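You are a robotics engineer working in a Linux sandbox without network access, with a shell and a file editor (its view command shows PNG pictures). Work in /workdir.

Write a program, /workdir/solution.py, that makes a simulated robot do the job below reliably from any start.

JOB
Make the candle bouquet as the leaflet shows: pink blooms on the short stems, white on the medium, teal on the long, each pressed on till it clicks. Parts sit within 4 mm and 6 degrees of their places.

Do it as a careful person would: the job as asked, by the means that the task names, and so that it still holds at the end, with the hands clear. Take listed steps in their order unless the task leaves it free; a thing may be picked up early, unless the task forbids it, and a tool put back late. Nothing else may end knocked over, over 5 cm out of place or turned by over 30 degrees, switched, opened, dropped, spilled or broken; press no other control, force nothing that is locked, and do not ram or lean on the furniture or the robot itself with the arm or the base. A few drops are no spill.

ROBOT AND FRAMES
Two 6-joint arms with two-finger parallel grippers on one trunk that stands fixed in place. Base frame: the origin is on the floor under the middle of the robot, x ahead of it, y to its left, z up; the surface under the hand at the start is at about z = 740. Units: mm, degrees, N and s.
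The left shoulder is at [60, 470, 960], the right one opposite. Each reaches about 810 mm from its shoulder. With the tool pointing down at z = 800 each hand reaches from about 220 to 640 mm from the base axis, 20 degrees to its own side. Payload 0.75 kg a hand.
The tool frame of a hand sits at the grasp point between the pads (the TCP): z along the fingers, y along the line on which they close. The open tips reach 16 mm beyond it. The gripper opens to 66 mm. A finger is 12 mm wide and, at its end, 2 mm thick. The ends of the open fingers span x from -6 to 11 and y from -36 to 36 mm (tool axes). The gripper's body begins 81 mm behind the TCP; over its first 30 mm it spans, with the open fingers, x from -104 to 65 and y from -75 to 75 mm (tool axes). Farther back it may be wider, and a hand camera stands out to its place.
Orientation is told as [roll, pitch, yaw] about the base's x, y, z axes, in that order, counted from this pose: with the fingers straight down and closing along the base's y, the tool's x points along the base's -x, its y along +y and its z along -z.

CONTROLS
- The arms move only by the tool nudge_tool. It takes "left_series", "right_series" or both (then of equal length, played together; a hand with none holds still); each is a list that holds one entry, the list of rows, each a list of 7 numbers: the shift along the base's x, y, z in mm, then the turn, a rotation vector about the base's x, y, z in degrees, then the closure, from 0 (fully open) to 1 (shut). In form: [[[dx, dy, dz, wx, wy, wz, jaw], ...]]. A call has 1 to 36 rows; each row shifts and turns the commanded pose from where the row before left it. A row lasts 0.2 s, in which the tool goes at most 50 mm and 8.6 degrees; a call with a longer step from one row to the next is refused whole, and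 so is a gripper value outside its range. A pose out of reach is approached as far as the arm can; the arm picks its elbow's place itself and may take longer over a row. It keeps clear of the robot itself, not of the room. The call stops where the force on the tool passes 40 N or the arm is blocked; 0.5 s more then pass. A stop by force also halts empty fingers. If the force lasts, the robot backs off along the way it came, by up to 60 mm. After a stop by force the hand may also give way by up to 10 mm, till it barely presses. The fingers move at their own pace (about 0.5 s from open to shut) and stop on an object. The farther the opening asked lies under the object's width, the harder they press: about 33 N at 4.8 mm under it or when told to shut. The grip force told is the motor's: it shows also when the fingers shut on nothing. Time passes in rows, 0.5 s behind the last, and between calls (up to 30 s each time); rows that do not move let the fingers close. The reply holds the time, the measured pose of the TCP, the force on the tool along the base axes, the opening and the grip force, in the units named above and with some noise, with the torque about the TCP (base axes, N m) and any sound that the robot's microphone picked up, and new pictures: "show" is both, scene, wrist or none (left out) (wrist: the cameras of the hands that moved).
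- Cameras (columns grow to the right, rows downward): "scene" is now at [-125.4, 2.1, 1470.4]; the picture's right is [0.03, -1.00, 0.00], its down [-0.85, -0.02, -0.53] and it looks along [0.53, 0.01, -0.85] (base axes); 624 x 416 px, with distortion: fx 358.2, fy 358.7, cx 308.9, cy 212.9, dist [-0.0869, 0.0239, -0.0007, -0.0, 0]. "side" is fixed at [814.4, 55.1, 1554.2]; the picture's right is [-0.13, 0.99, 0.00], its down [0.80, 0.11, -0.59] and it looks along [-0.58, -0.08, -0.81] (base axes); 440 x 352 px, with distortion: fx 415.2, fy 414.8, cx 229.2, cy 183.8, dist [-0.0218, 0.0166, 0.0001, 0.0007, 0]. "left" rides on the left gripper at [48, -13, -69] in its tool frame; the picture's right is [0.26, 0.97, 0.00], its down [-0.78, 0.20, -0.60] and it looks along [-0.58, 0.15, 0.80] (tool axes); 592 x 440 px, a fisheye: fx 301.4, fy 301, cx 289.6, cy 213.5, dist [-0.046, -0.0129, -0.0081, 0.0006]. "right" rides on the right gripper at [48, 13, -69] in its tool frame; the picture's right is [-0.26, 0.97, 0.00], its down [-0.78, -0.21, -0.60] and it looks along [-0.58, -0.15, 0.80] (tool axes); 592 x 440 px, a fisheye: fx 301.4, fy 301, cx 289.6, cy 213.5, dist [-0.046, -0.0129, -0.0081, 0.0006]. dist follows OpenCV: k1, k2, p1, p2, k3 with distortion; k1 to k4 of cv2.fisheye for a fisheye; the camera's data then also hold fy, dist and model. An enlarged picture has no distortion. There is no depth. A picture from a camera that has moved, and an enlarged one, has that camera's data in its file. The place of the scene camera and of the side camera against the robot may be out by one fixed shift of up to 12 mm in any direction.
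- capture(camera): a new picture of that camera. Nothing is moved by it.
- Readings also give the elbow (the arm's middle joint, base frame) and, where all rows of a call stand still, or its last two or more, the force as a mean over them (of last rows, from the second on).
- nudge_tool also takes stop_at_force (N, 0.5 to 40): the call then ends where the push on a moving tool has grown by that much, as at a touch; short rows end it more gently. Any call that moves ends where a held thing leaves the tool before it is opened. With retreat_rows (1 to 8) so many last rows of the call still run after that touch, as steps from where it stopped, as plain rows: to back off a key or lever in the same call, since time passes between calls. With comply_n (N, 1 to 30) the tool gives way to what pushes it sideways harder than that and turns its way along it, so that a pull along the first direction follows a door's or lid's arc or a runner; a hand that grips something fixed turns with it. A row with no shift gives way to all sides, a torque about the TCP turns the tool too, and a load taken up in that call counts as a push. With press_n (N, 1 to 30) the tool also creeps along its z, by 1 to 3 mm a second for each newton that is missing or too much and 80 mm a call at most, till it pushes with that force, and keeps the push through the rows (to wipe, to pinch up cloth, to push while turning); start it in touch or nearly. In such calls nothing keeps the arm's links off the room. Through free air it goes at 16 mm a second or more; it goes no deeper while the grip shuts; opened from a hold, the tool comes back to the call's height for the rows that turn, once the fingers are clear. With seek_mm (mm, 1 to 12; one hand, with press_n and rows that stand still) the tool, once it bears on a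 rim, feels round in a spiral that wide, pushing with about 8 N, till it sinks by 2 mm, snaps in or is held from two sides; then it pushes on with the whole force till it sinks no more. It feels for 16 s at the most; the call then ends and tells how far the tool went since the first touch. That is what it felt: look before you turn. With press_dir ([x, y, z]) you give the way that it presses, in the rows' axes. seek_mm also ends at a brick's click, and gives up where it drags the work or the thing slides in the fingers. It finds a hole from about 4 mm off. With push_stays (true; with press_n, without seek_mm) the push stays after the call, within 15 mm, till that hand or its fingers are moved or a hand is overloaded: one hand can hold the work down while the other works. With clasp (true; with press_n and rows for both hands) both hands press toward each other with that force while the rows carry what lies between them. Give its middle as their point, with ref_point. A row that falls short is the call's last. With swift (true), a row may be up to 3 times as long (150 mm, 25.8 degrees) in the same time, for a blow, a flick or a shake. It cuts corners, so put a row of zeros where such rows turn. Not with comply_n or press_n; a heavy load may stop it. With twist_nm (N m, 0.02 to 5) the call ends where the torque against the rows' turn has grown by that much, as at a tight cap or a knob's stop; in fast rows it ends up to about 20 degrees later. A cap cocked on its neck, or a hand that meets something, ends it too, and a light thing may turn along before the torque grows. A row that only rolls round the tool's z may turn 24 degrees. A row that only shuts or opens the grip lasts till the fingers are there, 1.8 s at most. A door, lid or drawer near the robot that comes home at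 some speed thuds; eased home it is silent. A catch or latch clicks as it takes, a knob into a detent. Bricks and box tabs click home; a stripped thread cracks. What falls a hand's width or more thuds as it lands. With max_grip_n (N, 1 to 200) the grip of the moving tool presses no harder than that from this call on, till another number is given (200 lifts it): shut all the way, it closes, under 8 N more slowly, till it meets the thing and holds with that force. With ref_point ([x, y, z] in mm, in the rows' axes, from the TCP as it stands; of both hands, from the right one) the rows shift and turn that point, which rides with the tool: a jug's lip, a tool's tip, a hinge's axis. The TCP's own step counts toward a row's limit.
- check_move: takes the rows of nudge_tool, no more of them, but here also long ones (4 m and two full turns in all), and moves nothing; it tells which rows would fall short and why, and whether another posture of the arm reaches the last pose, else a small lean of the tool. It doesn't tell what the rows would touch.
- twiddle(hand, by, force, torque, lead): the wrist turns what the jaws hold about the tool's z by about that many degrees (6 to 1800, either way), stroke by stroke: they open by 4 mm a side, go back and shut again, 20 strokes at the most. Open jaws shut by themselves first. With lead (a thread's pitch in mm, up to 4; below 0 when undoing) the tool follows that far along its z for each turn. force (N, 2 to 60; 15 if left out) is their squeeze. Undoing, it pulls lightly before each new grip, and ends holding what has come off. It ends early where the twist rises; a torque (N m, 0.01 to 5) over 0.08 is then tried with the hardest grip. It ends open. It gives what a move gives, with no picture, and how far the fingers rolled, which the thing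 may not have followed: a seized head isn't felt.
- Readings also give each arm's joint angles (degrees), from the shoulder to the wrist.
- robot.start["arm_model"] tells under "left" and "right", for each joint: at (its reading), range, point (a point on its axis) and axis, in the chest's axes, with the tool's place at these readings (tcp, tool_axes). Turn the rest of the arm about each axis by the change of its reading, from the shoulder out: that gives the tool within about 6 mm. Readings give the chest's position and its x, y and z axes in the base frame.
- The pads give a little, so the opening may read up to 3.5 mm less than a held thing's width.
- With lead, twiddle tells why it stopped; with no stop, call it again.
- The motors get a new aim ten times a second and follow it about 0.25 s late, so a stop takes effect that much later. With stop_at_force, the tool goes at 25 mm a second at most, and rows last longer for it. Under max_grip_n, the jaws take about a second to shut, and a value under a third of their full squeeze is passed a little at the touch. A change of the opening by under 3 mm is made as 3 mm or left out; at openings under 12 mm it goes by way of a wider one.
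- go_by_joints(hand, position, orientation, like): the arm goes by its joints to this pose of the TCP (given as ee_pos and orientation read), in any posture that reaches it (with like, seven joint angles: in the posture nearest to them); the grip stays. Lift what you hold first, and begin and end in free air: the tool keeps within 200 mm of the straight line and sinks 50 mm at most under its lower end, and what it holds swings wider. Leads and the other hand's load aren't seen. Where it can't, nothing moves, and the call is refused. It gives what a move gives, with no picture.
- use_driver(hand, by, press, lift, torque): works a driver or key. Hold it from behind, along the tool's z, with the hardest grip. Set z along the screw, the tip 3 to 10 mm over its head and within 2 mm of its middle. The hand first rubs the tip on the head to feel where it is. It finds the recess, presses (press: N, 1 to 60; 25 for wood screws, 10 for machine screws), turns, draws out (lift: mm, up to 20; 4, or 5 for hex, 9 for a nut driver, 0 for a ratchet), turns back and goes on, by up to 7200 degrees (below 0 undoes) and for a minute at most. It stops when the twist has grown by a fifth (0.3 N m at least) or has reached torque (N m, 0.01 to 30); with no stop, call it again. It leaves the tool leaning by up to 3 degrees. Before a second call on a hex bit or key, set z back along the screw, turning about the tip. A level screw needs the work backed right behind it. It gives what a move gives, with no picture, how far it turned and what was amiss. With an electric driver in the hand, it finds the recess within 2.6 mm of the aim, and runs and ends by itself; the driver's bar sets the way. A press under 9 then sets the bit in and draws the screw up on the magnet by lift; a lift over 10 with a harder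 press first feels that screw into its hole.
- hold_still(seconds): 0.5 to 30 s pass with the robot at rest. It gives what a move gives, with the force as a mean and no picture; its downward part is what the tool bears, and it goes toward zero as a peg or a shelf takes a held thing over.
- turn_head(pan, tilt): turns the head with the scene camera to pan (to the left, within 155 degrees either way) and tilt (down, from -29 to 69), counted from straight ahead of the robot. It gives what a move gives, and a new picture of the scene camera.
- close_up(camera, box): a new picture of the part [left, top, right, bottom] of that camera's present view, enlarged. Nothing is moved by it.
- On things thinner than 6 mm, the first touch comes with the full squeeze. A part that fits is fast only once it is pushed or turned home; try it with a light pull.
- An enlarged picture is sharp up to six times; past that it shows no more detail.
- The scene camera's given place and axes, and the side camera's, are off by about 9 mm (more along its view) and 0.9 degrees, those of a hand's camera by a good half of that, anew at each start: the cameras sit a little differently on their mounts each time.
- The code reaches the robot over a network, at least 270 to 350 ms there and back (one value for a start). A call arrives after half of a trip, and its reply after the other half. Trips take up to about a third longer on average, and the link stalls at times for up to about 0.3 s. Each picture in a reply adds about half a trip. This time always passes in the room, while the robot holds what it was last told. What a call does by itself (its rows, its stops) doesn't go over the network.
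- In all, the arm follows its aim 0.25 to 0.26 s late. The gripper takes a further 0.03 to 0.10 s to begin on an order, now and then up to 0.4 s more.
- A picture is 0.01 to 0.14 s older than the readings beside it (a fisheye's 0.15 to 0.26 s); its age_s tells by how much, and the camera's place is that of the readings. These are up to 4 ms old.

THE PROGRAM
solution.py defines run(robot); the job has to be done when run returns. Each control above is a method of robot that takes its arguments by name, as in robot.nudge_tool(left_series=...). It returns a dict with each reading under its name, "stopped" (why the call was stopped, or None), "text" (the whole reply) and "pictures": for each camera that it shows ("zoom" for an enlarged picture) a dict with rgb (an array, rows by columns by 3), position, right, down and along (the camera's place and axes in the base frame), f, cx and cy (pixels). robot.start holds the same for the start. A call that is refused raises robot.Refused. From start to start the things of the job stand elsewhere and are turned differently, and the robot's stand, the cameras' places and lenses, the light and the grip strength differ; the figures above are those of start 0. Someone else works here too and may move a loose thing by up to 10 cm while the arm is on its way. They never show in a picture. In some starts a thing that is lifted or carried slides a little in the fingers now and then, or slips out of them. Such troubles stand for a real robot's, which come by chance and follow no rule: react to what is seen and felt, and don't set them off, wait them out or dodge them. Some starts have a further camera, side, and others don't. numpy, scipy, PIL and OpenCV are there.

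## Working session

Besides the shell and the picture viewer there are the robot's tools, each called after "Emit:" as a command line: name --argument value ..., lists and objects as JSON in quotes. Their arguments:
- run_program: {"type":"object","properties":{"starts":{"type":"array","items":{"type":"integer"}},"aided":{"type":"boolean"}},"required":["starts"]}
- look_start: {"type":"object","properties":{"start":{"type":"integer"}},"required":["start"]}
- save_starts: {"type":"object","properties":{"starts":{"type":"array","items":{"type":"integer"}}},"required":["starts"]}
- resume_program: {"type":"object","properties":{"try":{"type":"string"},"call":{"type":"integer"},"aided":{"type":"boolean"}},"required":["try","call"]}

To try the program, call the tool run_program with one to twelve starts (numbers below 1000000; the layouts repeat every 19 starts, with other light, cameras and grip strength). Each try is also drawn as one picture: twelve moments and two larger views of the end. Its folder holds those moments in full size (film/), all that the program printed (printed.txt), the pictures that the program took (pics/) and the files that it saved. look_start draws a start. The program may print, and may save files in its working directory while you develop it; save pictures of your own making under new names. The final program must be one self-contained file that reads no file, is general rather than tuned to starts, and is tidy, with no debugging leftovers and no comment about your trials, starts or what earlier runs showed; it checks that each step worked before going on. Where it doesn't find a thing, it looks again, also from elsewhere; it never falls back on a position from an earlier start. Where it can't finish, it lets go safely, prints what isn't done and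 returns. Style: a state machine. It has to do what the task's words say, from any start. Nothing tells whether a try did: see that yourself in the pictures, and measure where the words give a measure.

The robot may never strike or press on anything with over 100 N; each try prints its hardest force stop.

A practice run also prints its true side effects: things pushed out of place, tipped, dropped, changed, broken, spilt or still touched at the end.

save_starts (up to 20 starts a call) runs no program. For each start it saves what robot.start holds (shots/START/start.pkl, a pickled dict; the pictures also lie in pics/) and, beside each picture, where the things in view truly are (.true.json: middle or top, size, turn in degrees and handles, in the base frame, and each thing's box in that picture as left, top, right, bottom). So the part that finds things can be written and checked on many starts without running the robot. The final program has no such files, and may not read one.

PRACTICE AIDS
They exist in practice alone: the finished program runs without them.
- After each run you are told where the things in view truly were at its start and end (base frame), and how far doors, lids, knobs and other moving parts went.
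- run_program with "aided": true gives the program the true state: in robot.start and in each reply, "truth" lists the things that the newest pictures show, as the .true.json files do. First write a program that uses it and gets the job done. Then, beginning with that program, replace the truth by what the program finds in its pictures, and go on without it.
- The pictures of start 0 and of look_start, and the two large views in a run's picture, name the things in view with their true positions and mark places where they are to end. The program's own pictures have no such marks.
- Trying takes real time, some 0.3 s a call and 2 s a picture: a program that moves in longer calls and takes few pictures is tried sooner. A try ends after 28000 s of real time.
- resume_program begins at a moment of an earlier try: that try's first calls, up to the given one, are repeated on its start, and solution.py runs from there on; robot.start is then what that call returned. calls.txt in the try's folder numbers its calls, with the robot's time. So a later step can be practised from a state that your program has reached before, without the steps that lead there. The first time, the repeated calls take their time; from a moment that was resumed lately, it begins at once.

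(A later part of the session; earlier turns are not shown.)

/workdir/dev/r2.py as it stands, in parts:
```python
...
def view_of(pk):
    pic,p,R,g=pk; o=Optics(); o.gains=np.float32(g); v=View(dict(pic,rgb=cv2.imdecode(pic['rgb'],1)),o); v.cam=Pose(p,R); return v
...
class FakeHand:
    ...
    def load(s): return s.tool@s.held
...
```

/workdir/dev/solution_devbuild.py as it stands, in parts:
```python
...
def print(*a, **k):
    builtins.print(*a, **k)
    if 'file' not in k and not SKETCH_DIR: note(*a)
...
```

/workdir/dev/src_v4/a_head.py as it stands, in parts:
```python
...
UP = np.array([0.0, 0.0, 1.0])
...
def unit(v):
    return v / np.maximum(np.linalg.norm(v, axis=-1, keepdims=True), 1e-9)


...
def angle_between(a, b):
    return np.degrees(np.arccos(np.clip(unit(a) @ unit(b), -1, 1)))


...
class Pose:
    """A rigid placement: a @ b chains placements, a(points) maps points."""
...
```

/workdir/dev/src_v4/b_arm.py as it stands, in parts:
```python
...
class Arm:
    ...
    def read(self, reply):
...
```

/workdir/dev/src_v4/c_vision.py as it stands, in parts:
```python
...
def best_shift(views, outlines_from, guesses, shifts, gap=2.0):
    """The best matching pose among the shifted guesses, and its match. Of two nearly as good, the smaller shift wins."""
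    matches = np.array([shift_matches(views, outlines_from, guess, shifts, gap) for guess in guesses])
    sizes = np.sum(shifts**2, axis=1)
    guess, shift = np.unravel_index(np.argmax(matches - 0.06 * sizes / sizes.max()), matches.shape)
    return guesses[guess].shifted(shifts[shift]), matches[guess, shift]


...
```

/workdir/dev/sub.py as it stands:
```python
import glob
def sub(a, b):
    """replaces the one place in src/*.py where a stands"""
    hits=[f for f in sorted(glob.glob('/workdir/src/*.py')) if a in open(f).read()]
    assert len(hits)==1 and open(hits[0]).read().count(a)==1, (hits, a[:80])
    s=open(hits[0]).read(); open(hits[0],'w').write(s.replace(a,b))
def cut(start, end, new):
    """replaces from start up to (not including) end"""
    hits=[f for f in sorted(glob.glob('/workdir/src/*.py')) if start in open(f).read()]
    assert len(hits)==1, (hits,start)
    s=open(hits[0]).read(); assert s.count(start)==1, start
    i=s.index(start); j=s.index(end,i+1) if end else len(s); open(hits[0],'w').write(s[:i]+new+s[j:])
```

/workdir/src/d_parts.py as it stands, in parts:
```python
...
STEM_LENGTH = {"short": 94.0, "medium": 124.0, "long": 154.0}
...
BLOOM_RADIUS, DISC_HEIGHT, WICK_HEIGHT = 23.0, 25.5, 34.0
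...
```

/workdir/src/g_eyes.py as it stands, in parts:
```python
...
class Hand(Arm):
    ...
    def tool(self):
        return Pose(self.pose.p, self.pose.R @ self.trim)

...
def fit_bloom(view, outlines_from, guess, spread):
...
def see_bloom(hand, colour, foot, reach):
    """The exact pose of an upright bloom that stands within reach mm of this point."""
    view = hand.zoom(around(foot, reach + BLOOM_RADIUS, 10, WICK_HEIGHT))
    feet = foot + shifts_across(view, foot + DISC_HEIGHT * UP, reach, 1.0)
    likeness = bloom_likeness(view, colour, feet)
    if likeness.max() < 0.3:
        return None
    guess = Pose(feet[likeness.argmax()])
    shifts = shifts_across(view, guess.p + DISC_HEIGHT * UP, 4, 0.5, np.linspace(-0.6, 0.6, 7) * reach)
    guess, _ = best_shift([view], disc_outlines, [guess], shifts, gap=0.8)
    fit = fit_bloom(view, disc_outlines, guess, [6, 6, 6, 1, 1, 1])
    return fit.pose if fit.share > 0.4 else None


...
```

View /tmp/m.png

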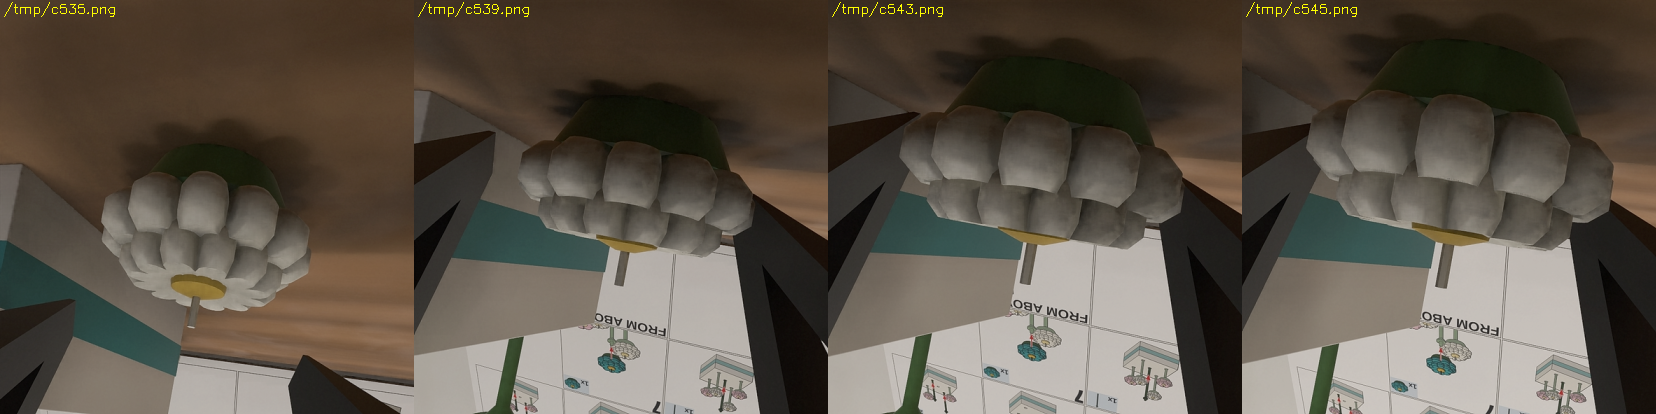

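```bash
cd /workdir && cat dev/rec2.py dev/r2.py; ls -la /tmp/r2_* | head -20
```

```text
"""rec2.py RUNDIR: replays with the run's own code; stores the inputs of see_held, see_stem, spot_planted_stem and Lookout.measure"""
import sys
sys.argv.append('own')
src=open('/workdir/dev/replay.py').read().replace("SKETCH_DIR = '/tmp/sk'; shutil.rmtree(SKETCH_DIR, ignore_errors=True); os.makedirs(SKETCH_DIR)","SKETCH_DIR='/tmp/none'").replace("try: run(Fake())","""
REC=[]; SEEN=[]
def P(p): return p and (p.p,p.R)
def pk(v,optics): return (dict(v.picture,rgb=cv2.imencode('.png',v.picture['rgb'])[1]),v.cam.p,v.cam.R,optics.gains)
_zoom=Hand.zoom
def zoom(self,pts):
    v=_zoom(self,pts); SEEN[:]=[pk(v,self.optics)]; return v
Hand.zoom=zoom
_look=Hand.look
def look(self):
    v=_look(self); SEEN[:]=[pk(v,self.optics)]; return v
Hand.look=look
def wrapf(name):
    f=globals()[name]
    def g(hand,*a):
        st=dict(name=hand.name,tool=P(hand.tool),pose=P(hand.pose),held=P(hand.held),part=hand.part,width=hand.width)
        r=f(hand,*a); REC.append((name,Tap.calls,list(SEEN),st,[P(x) if isinstance(x,Pose) else (P(x.rack),dict(x.racked)) if isinstance(x,Table) else x for x in a],P(r) if isinstance(r,Pose) else r,P(hand.held),Tap.truth)); return r
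    globals()[name]=g
for n in ('see_held','see_held_bloom','see_stem','spot_planted_stem','see_bloom','spot_racked_stem'):
    if n in globals(): wrapf(n)
_views,_measure=Lookout.views,Lookout.measure
def views(self,*a):
    vs=_views(self,*a); self.last=[pk(vs[0],self.job.head.optics),pk(vs[1],self.watcher.optics)]; return vs
def measure(self):
    h=self.holder; st=dict(tool=P(h.tool),held=P(h.held),drift=self.drift,first=not self.found if hasattr(self,'found') else self.spread is None,kind=self.kind,shown=self.shown,hole=self.hole)
    _measure(self); REC.append(('measure',Tap.calls,self.last,st,[],P(h.load.shifted(self.drift)),None,Tap.truth))
Lookout.views,Lookout.measure=views,measure
def sketch(*a): pass
try: run(Fake())""")
exec(src)
pickle.dump(REC,open('/tmp/r2_'+os.path.basename(d)+'.pkl','wb'))
"""helpers for the records of rec2.py"""
exec(open('/workdir/dev/an2.py').read())
def note(*a): pass
def sketch(*a): pass
def view_of(pk):
    pic,p,R,g=pk; o=Optics(); o.gains=np.float32(g); v=View(dict(pic,rgb=cv2.imdecode(pic['rgb'],1)),o); v.cam=Pose(p,R); return v
def records(name,pat='*'):
    for f in sorted(glob.glob(f'/tmp/r2_{pat}.pkl')):
        for r in pickle.load(open(f,'rb')):
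            if r[0]==name: yield (f[8:-4],)+r[1:]
class FakeHand:
    def __init__(s,st,view):
        s.tool=Pose(*st['tool']); s.held=st['held'] and Pose(*st['held']); s.part=st['part']; s.view=view; s.width=st['width']; s.name=st['name']
    @property
    def load(s): return s.tool@s.held
    def zoom(s,pts): return s.view
-rw-r--r-- 1 agent agent 36796825 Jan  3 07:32 /tmp/r2_015_start0.pkl
-rw-r--r-- 1 agent agent 49250765 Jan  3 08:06 /tmp/r2_015_start1.pkl
-rw-r--r-- 1 agent agent 44664405 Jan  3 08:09 /tmp/r2_015_start11.pkl
-rw-r--r-- 1 agent agent 20317127 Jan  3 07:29 /tmp/r2_015_start12.pkl
-rw-r--r-- 1 agent agent 50772974 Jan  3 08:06 /tmp/r2_015_start3.pkl
-rw-r--r-- 1 agent agent 49467788 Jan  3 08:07 /tmp/r2_015_start4.pkl
-rw-r--r-- 1 agent agent 46468655 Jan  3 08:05 /tmp/r2_015_start6.pkl
-rw-r--r-- 1 agent agent 42307984 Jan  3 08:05 /tmp/r2_015_start7.pkl
-rw-r--r-- 1 agent agent 38092593 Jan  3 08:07 /tmp/r2_015_start8.pkl
-rw-r--r-- 1 agent agent 37171575 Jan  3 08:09 /tmp/r2_015_start9.pkl
-rw-r--r-- 1 agent agent 36625440 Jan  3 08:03 /tmp/r2_021_start0.pkl
-rw-r--r-- 1 agent agent 35194163 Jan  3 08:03 /tmp/r2_021_start12.pkl
-rw-r--r-- 1 agent agent 41120248 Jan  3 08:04 /tmp/r2_021_start15.pkl
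-rw-r--r-- 1 agent agent 41188789 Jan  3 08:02 /tmp/r2_021_start16.pkl
-rw-r--r-- 1 agent agent 34507570 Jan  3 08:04 /tmp/r2_021_start17.pkl
-rw-r--r-- 1 agent agent 42644200 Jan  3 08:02 /tmp/r2_021_start18.pkl
```

```bash
cd /workdir && (for s in 16 31 35 32; do python3 dev/rec2.py runs/022_start$s > /tmp/rec_$s.txt 2>&1; done &  for s in 028_start40 028_start38 ; do python3 dev/rec2.py runs/$s > /tmp/rec_$s.txt 2>&1; done; wait); tail -n1 /tmp/rec_*.txt | cut -c1-150
cat > dev/t_bloom.py <<'EOF'
exec(open('/workdir/dev/r2.py').read())
np.set_printoptions(precision=1,suppress=True,linewidth=200)
for f in sorted(glob.glob(f'/tmp/r2_{sys.argv[1]}.pkl')):
    R=pickle.load(open(f,'rb')); last=None
    for r in R:
        if r[0]=='see_bloom' and r[5] is not None and r[4][2]==8: last=r
        if r[0] in('see_held_bloom','see_held') and last is not None and r[3]['part'] not in STEM_LENGTH:
            name,call,seen,st,a,res,_,truth=last; last=None
            v=view_of(seen[0]); tool=Pose(*st['tool']); old=Pose(*res); held=tool@Pose(*r[6])
            sight=unit(old([0,0,25.5])-v.cam.p); el=-np.degrees(np.arcsin(sight[2]))
            foot=np.array(a[1]); h=FakeHand(st,v)
            new=see_bloom(h,a[0],foot,8)
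            d=lambda p:(p([0,0,20])-held([0,0,20]))@unit(sight*[1,1,0])
            print(f[8:-4],call,a[0][:2],'elev %.0f'%el,'guess %.1f'%d(Pose(foot)),'old %.1f'%d(old),'new',new and '%.1f'%d(new),new and 'dz %.1f'%(new.p[2]-old.p[2]))
EOF
python3 - <<'EOF'
import sys; sys.path.insert(0,'/workdir/dev')
from sub import *
sub('''    guess, _ = best_shift([view], disc_outlines, [guess], shifts, gap=0.8)
    fit = fit_bloom(view, disc_outlines, guess, [6, 6, 6, 1, 1, 1])
''','''    outlines_from = bloom_outlines if angle_between(view.cam.p - guess.p - DISC_HEIGHT * UP, UP) > 66 else disc_outlines
    guess, _ = best_shift([view], outlines_from, [guess], shifts, gap=0.8)
    fit = fit_bloom(view, outlines_from, guess, [6, 6, 6, 1, 1, 1])
''')
EOF
python3 dev/t_bloom.py '02[128]*'
```

```text
==> /tmp/rec_028_start38.txt <==
cpu 22 calls 38 time 96.9

==> /tmp/rec_028_start40.txt <==
cpu 20 calls 43 time 101.5

==> /tmp/rec_16.txt <==
cpu 82 calls 443 time 790.6

==> /tmp/rec_31.txt <==
cpu 72 calls 441 time 799.4

==> /tmp/rec_32.txt <==
cpu 66 calls 430 time 748.1

==> /tmp/rec_35.txt <==
cpu 80 calls 455 time 834.8
021_start0 111 pi elev 24 guess -2.0 old -2.2 new -0.9 dz -0.5
021_start0 146 pi elev 18 guess -1.3 old -1.0 new 0.2 dz -0.4
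021_start0 267 wh elev 12 guess -1.9 old -1.4 new -0.4 dz -0.2
021_start0 305 wh elev 18 guess -1.0 old -1.0 new 0.2 dz -0.4
021_start0 385 te elev 13 guess -1.3 old -1.3 new -0.3 dz -0.2
021_start12 110 pi elev 11 guess -0.6 old -0.9 new 0.8 dz -0.1
021_start12 149 pi elev 10 guess 0.0 old -0.3 new -0.1 dz -0.1
021_start12 277 wh elev 18 guess -0.8 old -2.2 new -1.2 dz -0.3
021_start12 313 wh elev 14 guess 0.0 old -0.8 new 0.2 dz -0.2
021_start12 395 te elev 17 guess 3.9 old 6.0 new 0.8 dz 1.5
021_start15 112 pi elev 19 guess -1.6 old -1.8 new -0.6 dz -0.4
021_start15 148 pi elev 8 guess -1.0 old -0.9 new 0.1 dz -0.1
021_start15 267 wh elev 13 guess -1.0 old -0.8 new 0.2 dz -0.2
021_start15 301 wh elev 18 guess -1.4 old -1.6 new -0.9 dz -0.2
021_start15 379 te elev 14 guess -0.4 old -0.4 new 0.3 dz -0.2
021_start16 133 pi elev 11 guess -2.0 old -2.1 new -0.8 dz -0.2
021_start16 166 pi elev 11 guess -1.0 old -1.0 new -0.4 dz -0.1
021_start16 301 wh elev 11 guess -0.3 old -0.3 new 0.4 dz -0.1
021_start16 337 wh elev 22 guess -0.2 old 0.3 new -0.5 dz 0.2
021_start16 432 te elev 16 guess 2.2 old 2.0 new -0.1 dz 0.6
021_start17 121 pi elev 16 guess -1.0 old -0.6 new 0.0 dz -0.2
021_start17 157 pi elev 9 guess -1.6 old -1.0 new 0.2 dz -0.2
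021_start17 280 wh elev 16 guess -1.7 old -0.8 new -0.0 dz -0.2
021_start17 316 wh elev 12 guess -0.9 old -0.3 new 0.5 dz -0.2
021_start17 395 te elev 11 guess 0.2 old -0.5 new 0.2 dz -0.1
021_start18 119 pi elev 11 guess -3.0 old -4.9 new -3.0 dz -0.3
021_start18 158 pi elev 15 guess -0.6 old -0.1 new 0.1 dz -0.0
021_start18 276 wh elev 18 guess -2.4 old -0.7 new 0.2 dz -0.3
021_start18 338 wh elev 10 guess 1.8 old 1.3 new 1.2 dz -0.1
021_start18 416 te elev 12 guess -1.6 old -1.3 new -0.5 dz -0.1
022_start16 121 pi elev 12 guess -0.3 old -0.7 new 0.5 dz -0.2
022_start16 159 pi elev 11 guess -1.4 old -1.5 new -0.2 dz -0.3
022_start16 295 wh elev 11 guess 1.5 old 1.8 new 1.2 dz 0.2
022_start16 331 wh elev 21 guess -1.0 old 0.0 new 0.3 dz -0.1
022_start16 415 te elev 16 guess 4.8 old 4.7 new -0.4 dz 1.4
022_start31 126 pi elev 9 guess -1.3 old -1.0 new 0.2 dz -0.3
022_start31 164 pi elev 10 guess 0.8 old -0.1 new -0.0 dz -0.0
022_start31 289 wh elev 19 guess -1.1 old -1.6 new -0.5 dz -0.3
022_start31 328 wh elev 13 guess 0.4 old -1.1 new 0.3 dz -0.3
022_start31 411 te elev 15 guess 5.6 old 6.0 new 0.3 dz 1.5
022_start32 116 pi elev 13 guess -1.7 old -1.8 new -1.1 dz -0.2
022_start32 153 pi elev 18 guess -2.2 old -1.6 new -1.0 dz -0.2
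022_start32 278 wh elev 13 guess 4.3 old 5.8 new 0.5 dz 1.3
022_start32 318 wh elev 18 guess -0.4 old -0.0 new -0.3 dz 0.1
022_start32 401 te elev 13 guess 0.2 old 0.1 new 0.1 dz -0.0
022_start35 130 pi elev 13 guess -0.4 old -0.4 new 0.7 dz -0.2
022_start35 166 pi elev 14 guess -0.2 old 0.2 new 0.6 dz -0.1
022_start35 295 wh elev 13 guess -0.4 old -0.7 new 0.1 dz -0.2
022_start35 340 wh elev 23 guess -1.9 old -0.7 new -0.2 dz -0.2
022_start35 426 te elev 19 guess 8.2 old 7.9 new 3.2 dz 1.5
```

```bash
cd /workdir && wc -l src/*.py && cat dev/build.sh
```

```text
   90 src/a_head.py
  160 src/b_arm.py
  293 src/c_vision.py
  141 src/d_parts.py
   96 src/e_scene.py
  335 src/f_plan.py
  214 src/g_eyes.py
  522 src/h_job.py
 1851 total
#!/bin/bash
cd /workdir
if [ "$1" = final ]; then cat src/*.py | grep -v '# DBG$' > solution.py; else cat src/*.py dev/dbg.py $1 > solution.py; fi
python3 -c "compile(open('solution.py').read(),'s','exec')"
```

```bash
cd /workdir && cat src/h_job.py
```

```text
# ---------------------------------------------------------------- the job

PARK = {hand: inverse(hand, Pose([300, 400 * SIDE[hand], 1050], attitude(-20 * SIDE[hand], 0))) for hand in HANDS}
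PRESS_FORCES = np.arange(4.0, 45.0, 3.0)
HARDEST_PRESS = 34.0
MOST_TROUBLES, MOST_SETBACKS = 24, 9


class State(enum.Enum):
    PREPARE = enum.auto()
    SURVEY = enum.auto()
    SEARCH = enum.auto()
    PLAN = enum.auto()
    FETCH = enum.auto()
    PLANT = enum.auto()
    CROWN = enum.auto()
    SET_DOWN = enum.auto()
    PUT_BACK = enum.auto()
    INSPECT = enum.auto()
    RECOVER = enum.auto()
    GIVE_UP = enum.auto()
    DONE = enum.auto()


class Job:
    """The state machine: each state is the method of its name and returns the next state."""

    def __init__(self, robot):
        self.robot, self.head, self.table = robot, Head(robot), Table()
        self.hands = {name: Hand(robot, name) for name in HANDS}
        self.steps, self.move, self.origin = leaflet_steps([1, 3]), None, None
        self.prepared, self.troubles = False, 0
        self.setbacks, self.attempt, self.posts = 0, None, []

    def run(self):
        state = State.PREPARE
        while state is not State.DONE:
            try:
                note("==", state.name)  # DBG
                state = getattr(self, state.name.lower())()
            except (Trouble, self.robot.Refused) as trouble:
                print("Trouble:", trouble)
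                self.troubles, self.setbacks = self.troubles + 1, self.setbacks + 1
                state = State.RECOVER if self.troubles < MOST_TROUBLES and self.setbacks < MOST_SETBACKS else State.GIVE_UP

    # ---- getting about

    def travel(self, hand, q):
        hand.leave()
        other = self.hands[OTHER[hand.name]]
        solids = self.table.solids() + arm_solids(other.name, other.pose)
        for stop in plan_route(hand.name, hand.q, q, hand.spheres(), solids):
            hand.swing(stop)

    def travel_to(self, hand, tool):
        goal = hand.reading_for(tool)
        self.travel(hand, inverse(hand.name, goal if reaches(hand.name, goal) else tool))

    def park(self):
        for hand in sorted(self.hands.values(), key=lambda hand: hand.part is not None):
            if np.abs(hand.q - PARK[hand.name]).max() > 4:
                self.travel(hand, PARK[hand.name])

    def carrier(self):
        return next((hand for hand in self.hands.values() if hand.part), None)

    def check_hold(self, hand):
        if not hand.holds():
            raise Trouble(f"the {hand.part} part has left the {hand.name} hand")

    def let_go(self, hand, visit, stations):
        """Opens the fingers and leaves along these stations of the visit."""
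        shift = hand.tool.p - visit.tool(2).p
        hand.grip(visit.approach.opening)
        hand.part, hand.exits = None, [Pose(visit.tool(station).p + shift, hand.pose.R) for station in stations[::-1]]
        hand.leave()

    def step_done(self):
        self.table.put(self.move.part, self.move.hole)
        self.setbacks, self.attempt, self.posts, self.table.failed = 0, None, [], []
        return State.SURVEY

    # ---- looking

    def prepare(self):
        """Sets the cameras right: the head's by the planter's level top, the hands' by their fingers, and all to one another."""
        self.park()
        self.head.face(tilt=HEAD_TILT + 5 * np.sin(2 * self.setbacks))
        seen = self.find_planter_again()
        self.head.correct(seen, standing(seen))
        self.table.planter, self.table.rack = standing(seen), None
        self.head.optics.balance(self.head.view, self.table.planter(PLAIN_TOP))
        self.look_over_table()
        shift = np.mean([self.align(hand) for hand in self.hands.values()], axis=0)
        self.head.correct(Pose(), Pose(shift))
        self.table.planter, self.table.rack, self.table.loose = self.table.planter.shifted(shift), None, {}
        self.prepared, self.setbacks, self.posts = True, 0, []
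        return State.SURVEY

    def align(self, hand):
        """Sets a hand's camera right, and gives how far it sees the planter from where the head does."""
        planter = self.table.planter
        hand.grip(0.0)
        hand.empty_width = hand.width
        note("empty", hand.width)  # DBG
        hand.grip(FULL_OPENING)
        self.take_post(hand, planter.p[None], self.table.solids(), [], margin=55.0)
        hand.calibrate()
        view = hand.zoom(around(planter.p, 120, -60, 10))
        seen = fit_planter(view, planter, self.table.free_holes(), 60, 3.0)
        if seen is None or not hand.calibrated:
            raise Trouble(f"the {hand.name} hand's camera doesn't show its fingers and the planter clearly")
        hand.optics.balance(view, seen(PLAIN_TOP))
        offset = (hand.level_by(seen).p - planter.p) * [1, 1, 0]
        note("offset", hand.name, seen.p - planter.p, offset, rotvec(hand.trim), hand.optics.gains)  # DBG
        self.park()
        return offset

    def take_post(self, hand, targets, solids, other_eyes, margin=30.0):
        """Brings a hand's camera to where it sees the targets; after a setback, to another place than before."""
        tried = [eye for name, eye in self.posts[-4:] if name == hand.name and self.setbacks]
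        post = plan_watch(hand.name, solids, targets, other_eyes, tried, margin)
        if post is None:
            raise Trouble(f"the {hand.name} hand finds no place to look from")
        self.posts.append((hand.name, post(-CAMERA_DISTANCE * CAMERA_AXIS[hand.name])))
        self.travel_to(hand, post)

    def find_planter_again(self):
        """The planter as the head sees it: where it was before, else wherever it stands now."""
        table = self.table
        for search in (False, True):
            guess = find_planter(self.head.panorama()) if search else table.planter
            seen = guess and fit_planter(self.head.zoom(around(guess.p, 100, -60, 10)), guess, table.free_holes(), 14, 1.0)
            if seen:
                turn = azimuth_of(seen.R[:, 0]) - azimuth_of((table.planter or seen).R[:, 0])
                return seen @ Pose(R=rot([0, 0, wrap(turn, 90) - turn]))
        raise Trouble("the planter isn't seen")

    def look_over_table(self):
        table, view = self.table, self.head.panorama()
        table.leaflet = find_leaflet(view) or table.leaflet
        table.rack = table.rack or find_rack(view)
        if table.rack is None:
            raise Trouble("the rack of stems isn't seen")
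        table.note_blooms(view)
        survey_truth(self)  # DBG

    def find_stray_stems(self):
        """A stem that is out of the hand and unaccounted for may stand in the rack or in its hole."""
        table = self.table

        def stands(kind, foot):
            lacking = table.spare(kind) - any(hand.part == kind for hand in self.hands.values())
            return lacking > 0 and stem_stands(self.head.zoom(around(foot, 30, 30, STEM_LENGTH[kind])), kind, foot)

        for kind, holes in self.steps[::2]:
            for hole in holes:
                if hole not in table.planted and stands(kind, table.stem_foot(hole)):
                    table.put(kind, hole)
        for slot, kind in enumerate(RACK_ORDER):
            if slot not in table.racked and stands(kind, table.slot(slot)):
                table.racked[slot] = kind

    def survey(self):
        self.park()
        self.table.planter = standing(self.find_planter_again())
        self.look_over_table()
        self.find_stray_stems()
        return State.PLAN

    def search(self):
        """Looks with the hands at the part of the table that the bouquet hides from the head."""
        table, known = self.table, len(self.table.loose)
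        behind = table.planter.p + 110 * unit((table.planter.p - self.head.eye) * [1, 1, 0]) + (DISC_HEIGHT - PLANTER_HEIGHT) * UP
        for hand in sorted(self.hands.values(), key=lambda hand: np.linalg.norm(behind - SHOULDER[hand.name]))[::(-1) ** self.setbacks]:
            hand.grip(FULL_OPENING)
            self.take_post(hand, behind[None], table.solids(), [], margin=45.0)
            table.note_blooms(hand.look())
            self.park()
            table.note_blooms(self.head.panorama())
            if len(table.loose) > known:
                return State.PLAN
        raise Trouble("a part that is needed isn't seen anywhere")

    def inspect(self):
        """Looks whether each bloom that the head can see still sits on its stem."""
        table = self.table
        view = self.head.zoom(around(table.planter.p, 80, 40, 140))
        for hole in sorted(table.crowned):
            seat, colour = table.seat(hole), BLOOM_FOR[table.planted[hole]]
            likeness = bloom_likeness(view, colour, seat + shifts_across(view, seat, 7, 1.0)).max()
            note("inspect", hole, colour, likeness)  # DBG
            if likeness < 0.1 and not table.hides(seat + DISC_HEIGHT * UP, self.head.eye, 8.0, ("hole", hole)):
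                table.crowned.remove(hole)
                raise Trouble(f"a {colour} bloom isn't on its stem")
        print("The bouquet is finished.")
        return State.DONE

    # ---- choosing

    def plan(self):
        table, eye = self.table, self.head.eye
        if self.carrier():
            return self.plan_again()
        if not table.planted:
            self.steps = min((leaflet_steps(diagonal) for diagonal in ([1, 3], [2, 4])), key=lambda steps: plan_cost(plan_steps(table, steps, eye)))
        plan = plan_steps(table, self.steps, eye)
        if not plan:
            return State.INSPECT
        part, move, _ = plan[0]
        if not table.sources(part):
            return State.SEARCH
        self.move = self.needed_shift(plan) or move
        if self.move is None:
            raise Trouble(f"no way is found to bring a {part} part to its place")
        note("move", self.move.part, self.move.hand, self.move.source, self.move.hole, self.move.pick.tilt, self.move.pick.azimuth, self.move.place.azimuth, self.move.cost)  # DBG
        self.attempt = self.move.pick
        return State.FETCH

    def needed_shift(self, plan):
        """A move that gets a bloom out now from where it would be hard to reach when its turn comes."""
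        for part, move, table in plan:
            cost = move.cost if move else NO_WAY
            if part not in STEM_LENGTH and cost > 7:
                for source in [move.source] if move else table.sources(part):
                    shift = plan_shift(self.table, source)
                    if shift and shift.cost + 2 < cost:
                        return shift
        return None

    def plan_again(self):
        """Goes on with the part in the hand; it is put back if it can't get to its place or keeps failing to."""
        move = self.move
        place = move.place if move.hole is None else plan_placing(self.table, move, self.head.eye)
        if place is None or self.setbacks % 4 == 0:
            return State.PUT_BACK
        move.place = place
        return self.placing_state()

    def placing_state(self):
        self.attempt = self.move.place
        return State.PLANT if self.move.part in STEM_LENGTH else State.SET_DOWN if self.move.hole is None else State.CROWN

    # ---- handling

    def fetch(self):
        move, hand = self.move, self.hands[self.move.hand]
        part, visit, stem = move.part, move.pick, move.part in STEM_LENGTH
        hand.grip(visit.approach.first_opening)
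        self.travel_to(hand, visit.tool(0))
        seen = spot_racked_stem(hand, self.table, move.source[1]) if stem else see_bloom(hand, part, visit.approach.foot, 36)
        if seen is None or (not stem and np.linalg.norm((seen.p - visit.approach.foot)[:2]) > 27 + 10 * self.setbacks):
            raise Trouble(f"the {part} part isn't where it was seen")
        for station, enough in ((0, 15.0), (1, 0.0), (2, 2.0), (2, 2.0), (2, 2.5), (2, 4.0)):
            seen = hand.level_by(seen) if stem else seen
            goal = visit.tool(station, seen.p)
            note("station", station, "seen", seen.p, "planned", visit.approach.foot, "miss", goal.minus(hand.tool), "trim", rotvec(hand.trim))  # DBG
            there = np.linalg.norm(goal.p - hand.tool.p) < enough
            if station == 2 and there:
                break
            if station == 0 and (there or not reaches(hand.name, hand.reading_for(goal))):
                continue
            if station > 0:
                hand.grip(visit.approach.opening)
                hand.exits = (hand.exits + [hand.pose])[:2]
            hand.go(goal, within=(6.0, 2.5, 1.5)[station], stride=6.0 if station == 2 else 16.0)
            seen = see_stem(hand, part, seen, max(RACK_HEIGHT, STEM_LENGTH[part] - 85)) if stem else see_bloom(hand, part, seen.p, 8 if station else 12)
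            if seen is None:
                raise Trouble(f"the {part} part isn't seen ahead of the fingers")
        else:
            raise Trouble(f"the fingers don't come to rest round the {part} part")
        hand.grip(0.0)
        held = hand.tool.inv() @ seen
        hand.part, hand.held = part, held.shifted([0, -held([0, 0, grip_height(part)])[1], 0])
        note("width", hand.width)  # DBG
        if not hand.holds(1.0 if stem else 35.0):
            self.let_go(hand, visit, (1, 0))
            raise Trouble(f"the fingers don't close on the {part} part")
        self.origin = hand.pose @ hand.held
        self.table.take(move.source)
        hand.exits = [hand.pose.shifted(visit.approach.stations[3, 1] * UP)]
        hand.leave()
        self.check_hold(hand)
        return self.placing_state()

    def plant(self):
        move, hand = self.move, self.hands[self.move.hand]
        visit, hole = move.place, move.place.approach.foot
        entry, depth = visit.approach.stations[0, 1], -visit.approach.stations[2, 1]

        def at(height, drift):
            lean = stem_lean(height)
            tool = Pose(R=attitude(visit.azimuth, visit.tilt + lean))
            return hand.bringing(tool, hole + height * UP - drift, rot(-lean * heading(visit.azimuth + 90)) @ UP)

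        self.travel_to(hand, at(entry, 0))
        self.check_hold(hand)
        lookout = Lookout(self, hand)
        for height in [h for h in (70.0, 28.0) if h < entry - 25] + [HOVER] * 7:
            lookout.measure()
            miss = hand.load.p + lookout.drift - hole - height * UP
            note("miss", height, miss, angle_between(hand.load.R[:, 2], UP))  # DBG
            if np.linalg.norm(miss[:2]) < 1.3 and abs(miss[2]) < 3 and angle_between(hand.load.R[:, 2], UP) < 1.5:
                break
            hand.exits = [hand.reading_for(at(entry, lookout.drift))]
            hand.go(at(height, lookout.drift), within=2.5 if height > HOVER else 1.0, stride=10.0)
        if np.linalg.norm(miss[:2]) > 2.5:
            raise Trouble("the stem doesn't come to rest over its hole")
        hand.exits.append(hand.pose)
        for height in (-10.0, -depth):
            for _ in range(3):
                hand.line(hand.reading_for(at(height, lookout.drift)), 3.0)
                miss = hand.load.p + lookout.drift - hole - height * UP
                note("sink", height, miss, hand.force)  # DBG
                if miss[2] < 3:
                    break
            if miss[2] > 5 or (height > -depth and not lookout.sees_entered()):
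                raise Trouble("the stem doesn't go into its hole")
        self.let_go(hand, visit, (3, 4))
        height = lookout.standing_height()
        note("standing", height)  # DBG
        if height is None or height > 3:
            raise Trouble("the stem isn't seen standing on the bottom of its hole")
        return self.step_done()

    def crown(self):
        move, table, hand = self.move, self.table, self.hands[self.move.hand]
        visit, kind = move.place, table.planted[move.hole]
        seat_height = STEM_LENGTH[kind] - PEG_LENGTH
        stem = None
        for back in visit.tilt - 30 + np.array([0, 18, -18]):
            self.travel_to(hand, visit.tool(0, visit.approach.foot - back * heading(visit.azimuth)))
            self.check_hold(hand)
            stem = spot_planted_stem(hand, kind, Pose(table.stem_foot(move.hole)))
            if stem:
                break
        if not see_held_bloom(hand):
            raise Trouble("the bloom isn't seen well between the fingers")
        hand.exits = [hand.pose]
        for gap, enough in ((26, 0.0), (14, 1.2), (14, 1.2), (14, 1.2), (14, 1.5), (14, 2.0), (14, 2.5)):
            if stem is None:
                raise Trouble("the stem's top isn't seen")
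            stem = hand.level_by(stem)
            goal = hand.bringing(visit.tool(1), stem([0, 0, seat_height]) + (PEG_LENGTH + gap) * UP)
            miss = goal.minus(hand.tool)
            note("miss", gap, miss, "trim", rotvec(hand.trim))  # DBG
            if np.linalg.norm(miss[:2]) < enough and abs(miss[2]) < 3 and np.linalg.norm(miss[3:]) < 2:
                break
            hand.go(goal, within=1.2, stride=10.0)
            stem = see_stem(hand, kind, stem, seat_height - 45)
        else:
            raise Trouble("the bloom doesn't come to rest over its stem")
        hand.exits.append(hand.pose)
        seat = stem([0, 0, seat_height])
        aim = hand.reading_for(hand.bringing(visit.tool(1), seat))
        hand_truth(self, hand, "above")  # DBG
        hand.line(aim.shifted(2 * UP), 3.0)
        self.press(hand, aim)
        self.let_go(hand, visit, (3, 4))
        seen = see_bloom(hand, move.part, seat, 10)
        note("seated", seen and seen.p - seat)  # DBG
        if seen is None:
            raise Trouble("the bloom isn't seen on its stem")
        return self.step_done()

    def press(self, hand, aim):
        """Presses the held bloom home, harder and harder, till it clicks."""
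        hand.sounds = ""
        note("engaged", hand.pose.minus(aim), hand.force)  # DBG
        for force in PRESS_FORCES:
            hand.push(aim, force)
            note("press", force, hand.pose.minus(aim), hand.force, hand.sounds)  # DBG
            blocked = force > 8 and hand.pose.p[2] - aim.p[2] > 6
            if hand.heard_click() or blocked or np.linalg.norm(hand.force) > HARDEST_PRESS:
                break
        hand.relax()
        if not hand.heard_click():
            raise Trouble("the bloom doesn't click home")

    def set_down(self):
        hand, visit = self.hands[self.move.hand], self.move.place
        self.travel_to(hand, visit.tool(0))
        self.check_hold(hand)
        hand.exits = [hand.pose]
        hand.go(hand.bringing(visit.tool(1), visit.approach.foot * [1, 1, 0] + (self.origin.p[2] + 14) * UP))
        self.lower_onto_table(hand)
        self.let_go(hand, visit, (3, 4))
        return State.SURVEY

    def lower_onto_table(self, hand):
        """Goes down in small steps till the hand no longer follows."""
        lag, start = 0.0, hand.pose
        for _ in range(16):
            goal = Pose([*start.p[:2], hand.pose.p[2] - 3], start.R)
            hand.line(goal)
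            lag = 0.6 * lag + max(hand.pose.p[2] - goal.p[2], 0)
            note("lower", hand.pose.p, lag, hand.force)  # DBG
            if lag > 4.5:
                break

    def put_back(self):
        """Returns the part in the hand to where it was taken from; the next survey tells whether it stands there."""
        hand, visit = self.carrier(), self.move.pick
        stem = hand.part in STEM_LENGTH
        if not stem:
            see_held_bloom(hand)
        home = self.origin @ hand.held.inv()
        self.travel(hand, inverse(hand.name, home.shifted(visit.approach.stations[3, 1] * UP)))
        hand.exits = [hand.pose]
        for height in SLOT_DEPTH + np.array([10, 3, -3, -14]) if stem else (10, 1):
            hand.settle(home.shifted(height * UP), 1.0, 3.0)
            note("back", height, hand.pose.minus(home.shifted(height * UP)), hand.force, hand.width)  # DBG
        self.let_go(hand, visit, (1, 0))
        return State.SURVEY

    # ---- trouble

    def recover(self):
        """Backs out, takes note of a part that is lost, and makes the way that failed less likely to be chosen again."""
        for hand in self.hands.values():
            hand.play([np.zeros(6)])
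            if hand.part and not hand.holds():
                hand.part = None
            hand.leave()
        if self.attempt:
            self.table.failed.append((self.move.hand, self.attempt))
            self.attempt = None
        return State.SURVEY if self.prepared else State.PREPARE

    def give_up(self):
        for action in (self.recover, self.put_back, self.put_back, self.park):
            try:
                if action != self.put_back or self.carrier():
                    action()
            except (Trouble, self.robot.Refused) as trouble:
                print("Trouble:", trouble)
        left = [f"{part} {'stem' if part in STEM_LENGTH else 'bloom'}" for part, holes in self.steps for hole in holes if not self.table.has(part, hole)]
        print("Not done:", ", ".join(left) or "the last check")
        return State.DONE


class Lookout:
    """Watches a held stem over the planter with the other hand's camera and the head's, each judged against the planter."""

    def __init__(self, job, holder):
        self.job, self.holder, self.watcher = job, holder, job.hands[OTHER[holder.name]]
        self.table, self.hole, self.kind = job.table, job.move.place.approach.foot, holder.part
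        self.drift, self.found, self.planters = np.zeros(3), False, {}
        self.shown = min(STEM_GRIP[self.kind] - 16, 75)
        visit = job.move.place
        solids = self.table.solids() + [solid for station in (0, 2, 4) for solid in arm_solids(holder.name, visit.tool(station))]
        self.watcher.grip(FULL_OPENING)
        job.take_post(self.watcher, self.hole + np.outer([8, 20, 35, 50], UP), solids, [job.head.eye])

    def views(self, low, high):
        """Pictures of the planter and of the room between two heights over the hole, all in the table's frame."""
        planter, views = self.table.planter, []
        points = np.vstack([around(planter.p, 85, -45, 0), around(self.hole, 25, low, high)])
        for camera, reach, tilt in ((self.job.head, 8, 0.3), (self.watcher, 45, 3.0)):
            known = self.planters.get(camera)
            view = camera.zoom(points if known is None else (known @ planter.inv())(points))
            seen = fit_planter(view, known or planter, self.table.free_holes(), 0 if known else reach, 0.3 if known else tilt)
            if seen is None:
                raise Trouble("the planter isn't where it was seen")
            self.planters[camera] = seen
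            views.append(view.within(seen @ planter.inv()))
        return views

    def fit(self, views, held, shifts, spread):
        guess = (self.holder.tool @ held).shifted(self.drift)
        guess, _ = best_shift(views, stem_outlines(STEM_LENGTH[self.kind], high=42, spacing=3.0), [guess], shifts, gap=2.5)
        return fit_stem(views, self.kind, guess, spread, 0, self.shown, [4, 3, 2, 1.5, 1, 1])

    def search(self, views):
        """Finds the stem, which may have slid down or swung between the fingers."""
        fits = {}
        for swing in (0, -9, 9, -18, 18, -28, 28):
            held = Pose(R=rot([0, swing, 0])) @ self.holder.held
            fits[self.fit(views, held, shift_grid(34, 2.0, np.arange(-32, 21, 4)), [6, 6, 6, 4, 4, 1])] = held
            if best_of(list(fits)).share > 0.8:
                break
        fit = best_of(list(fits))
        self.holder.held, self.found = fits[fit], True
        return fit

    def measure(self):
        """Updates drift, which leads from the holder's idea of the stem's place to the table's frame."""
        holder = self.holder
        height = holder.load.p[2] + self.drift[2] - self.hole[2]
        views = self.views(height - (10 if self.found else 25), height + 75)
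        fit = self.fit(views, holder.held, shift_grid(6, 1.0, (-4, -2, 0, 2, 4)), [3, 3, 3, 1.5, 1.5, 1]) if self.found else self.search(views)
        if fit.share < 0.35:
            raise Trouble("the held stem isn't seen over the planter")
        holder.retrim(turn_onto(holder.load.R[:, 2], fit.pose.R[:, 2]))
        self.drift = fit.pose.p - holder.load.p
        note("drift", self.drift, "share", fit.share, "trim", rotvec(holder.trim))  # DBG
        stem_truth(self.job, self.kind, fit.pose)  # DBG

    def sees_entered(self):
        """Whether the held stem's shaft runs down into the hole."""
        guess = self.holder.load.shifted(self.drift)
        sunk = self.hole[2] - guess.p[2]
        fit = fit_stem(self.views(0, 60), self.kind, guess, [2, 2, 0.5, 2, 2, 1], sunk + 2, self.shown)
        return fit.share > 0.3 and np.linalg.norm(fit.pose([0, 0, sunk])[:2] - self.hole[:2]) < 2.2

    def standing_height(self):
        """How far the stem that was let go stands above the bottom of its hole; None if it isn't there."""
        length, guess = STEM_LENGTH[self.kind], Pose(self.hole - HOLE_DEPTH * UP)
        views = self.views(0, length)
        found, _ = best_shift(views, stem_outlines(length, length - 30), [guess], shift_grid(4, 1.0, np.arange(-2, 32)), gap=1.5)
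        fit = fit_stem(views, self.kind, found, [2, 2, 2, 1.5, 1.5, 1], HOLE_DEPTH + 2)
        return fit.pose.p[2] - guess.p[2] if fit.share > 0.3 else None


def standing(planter):
    """The planter's pose put level on the table."""
    return Pose([*planter.p[:2], TABLE_Z + PLANTER_HEIGHT], rot([0, 0, azimuth_of(planter.R[:, 0])]))


def run(robot):
    Job(robot).run()
```

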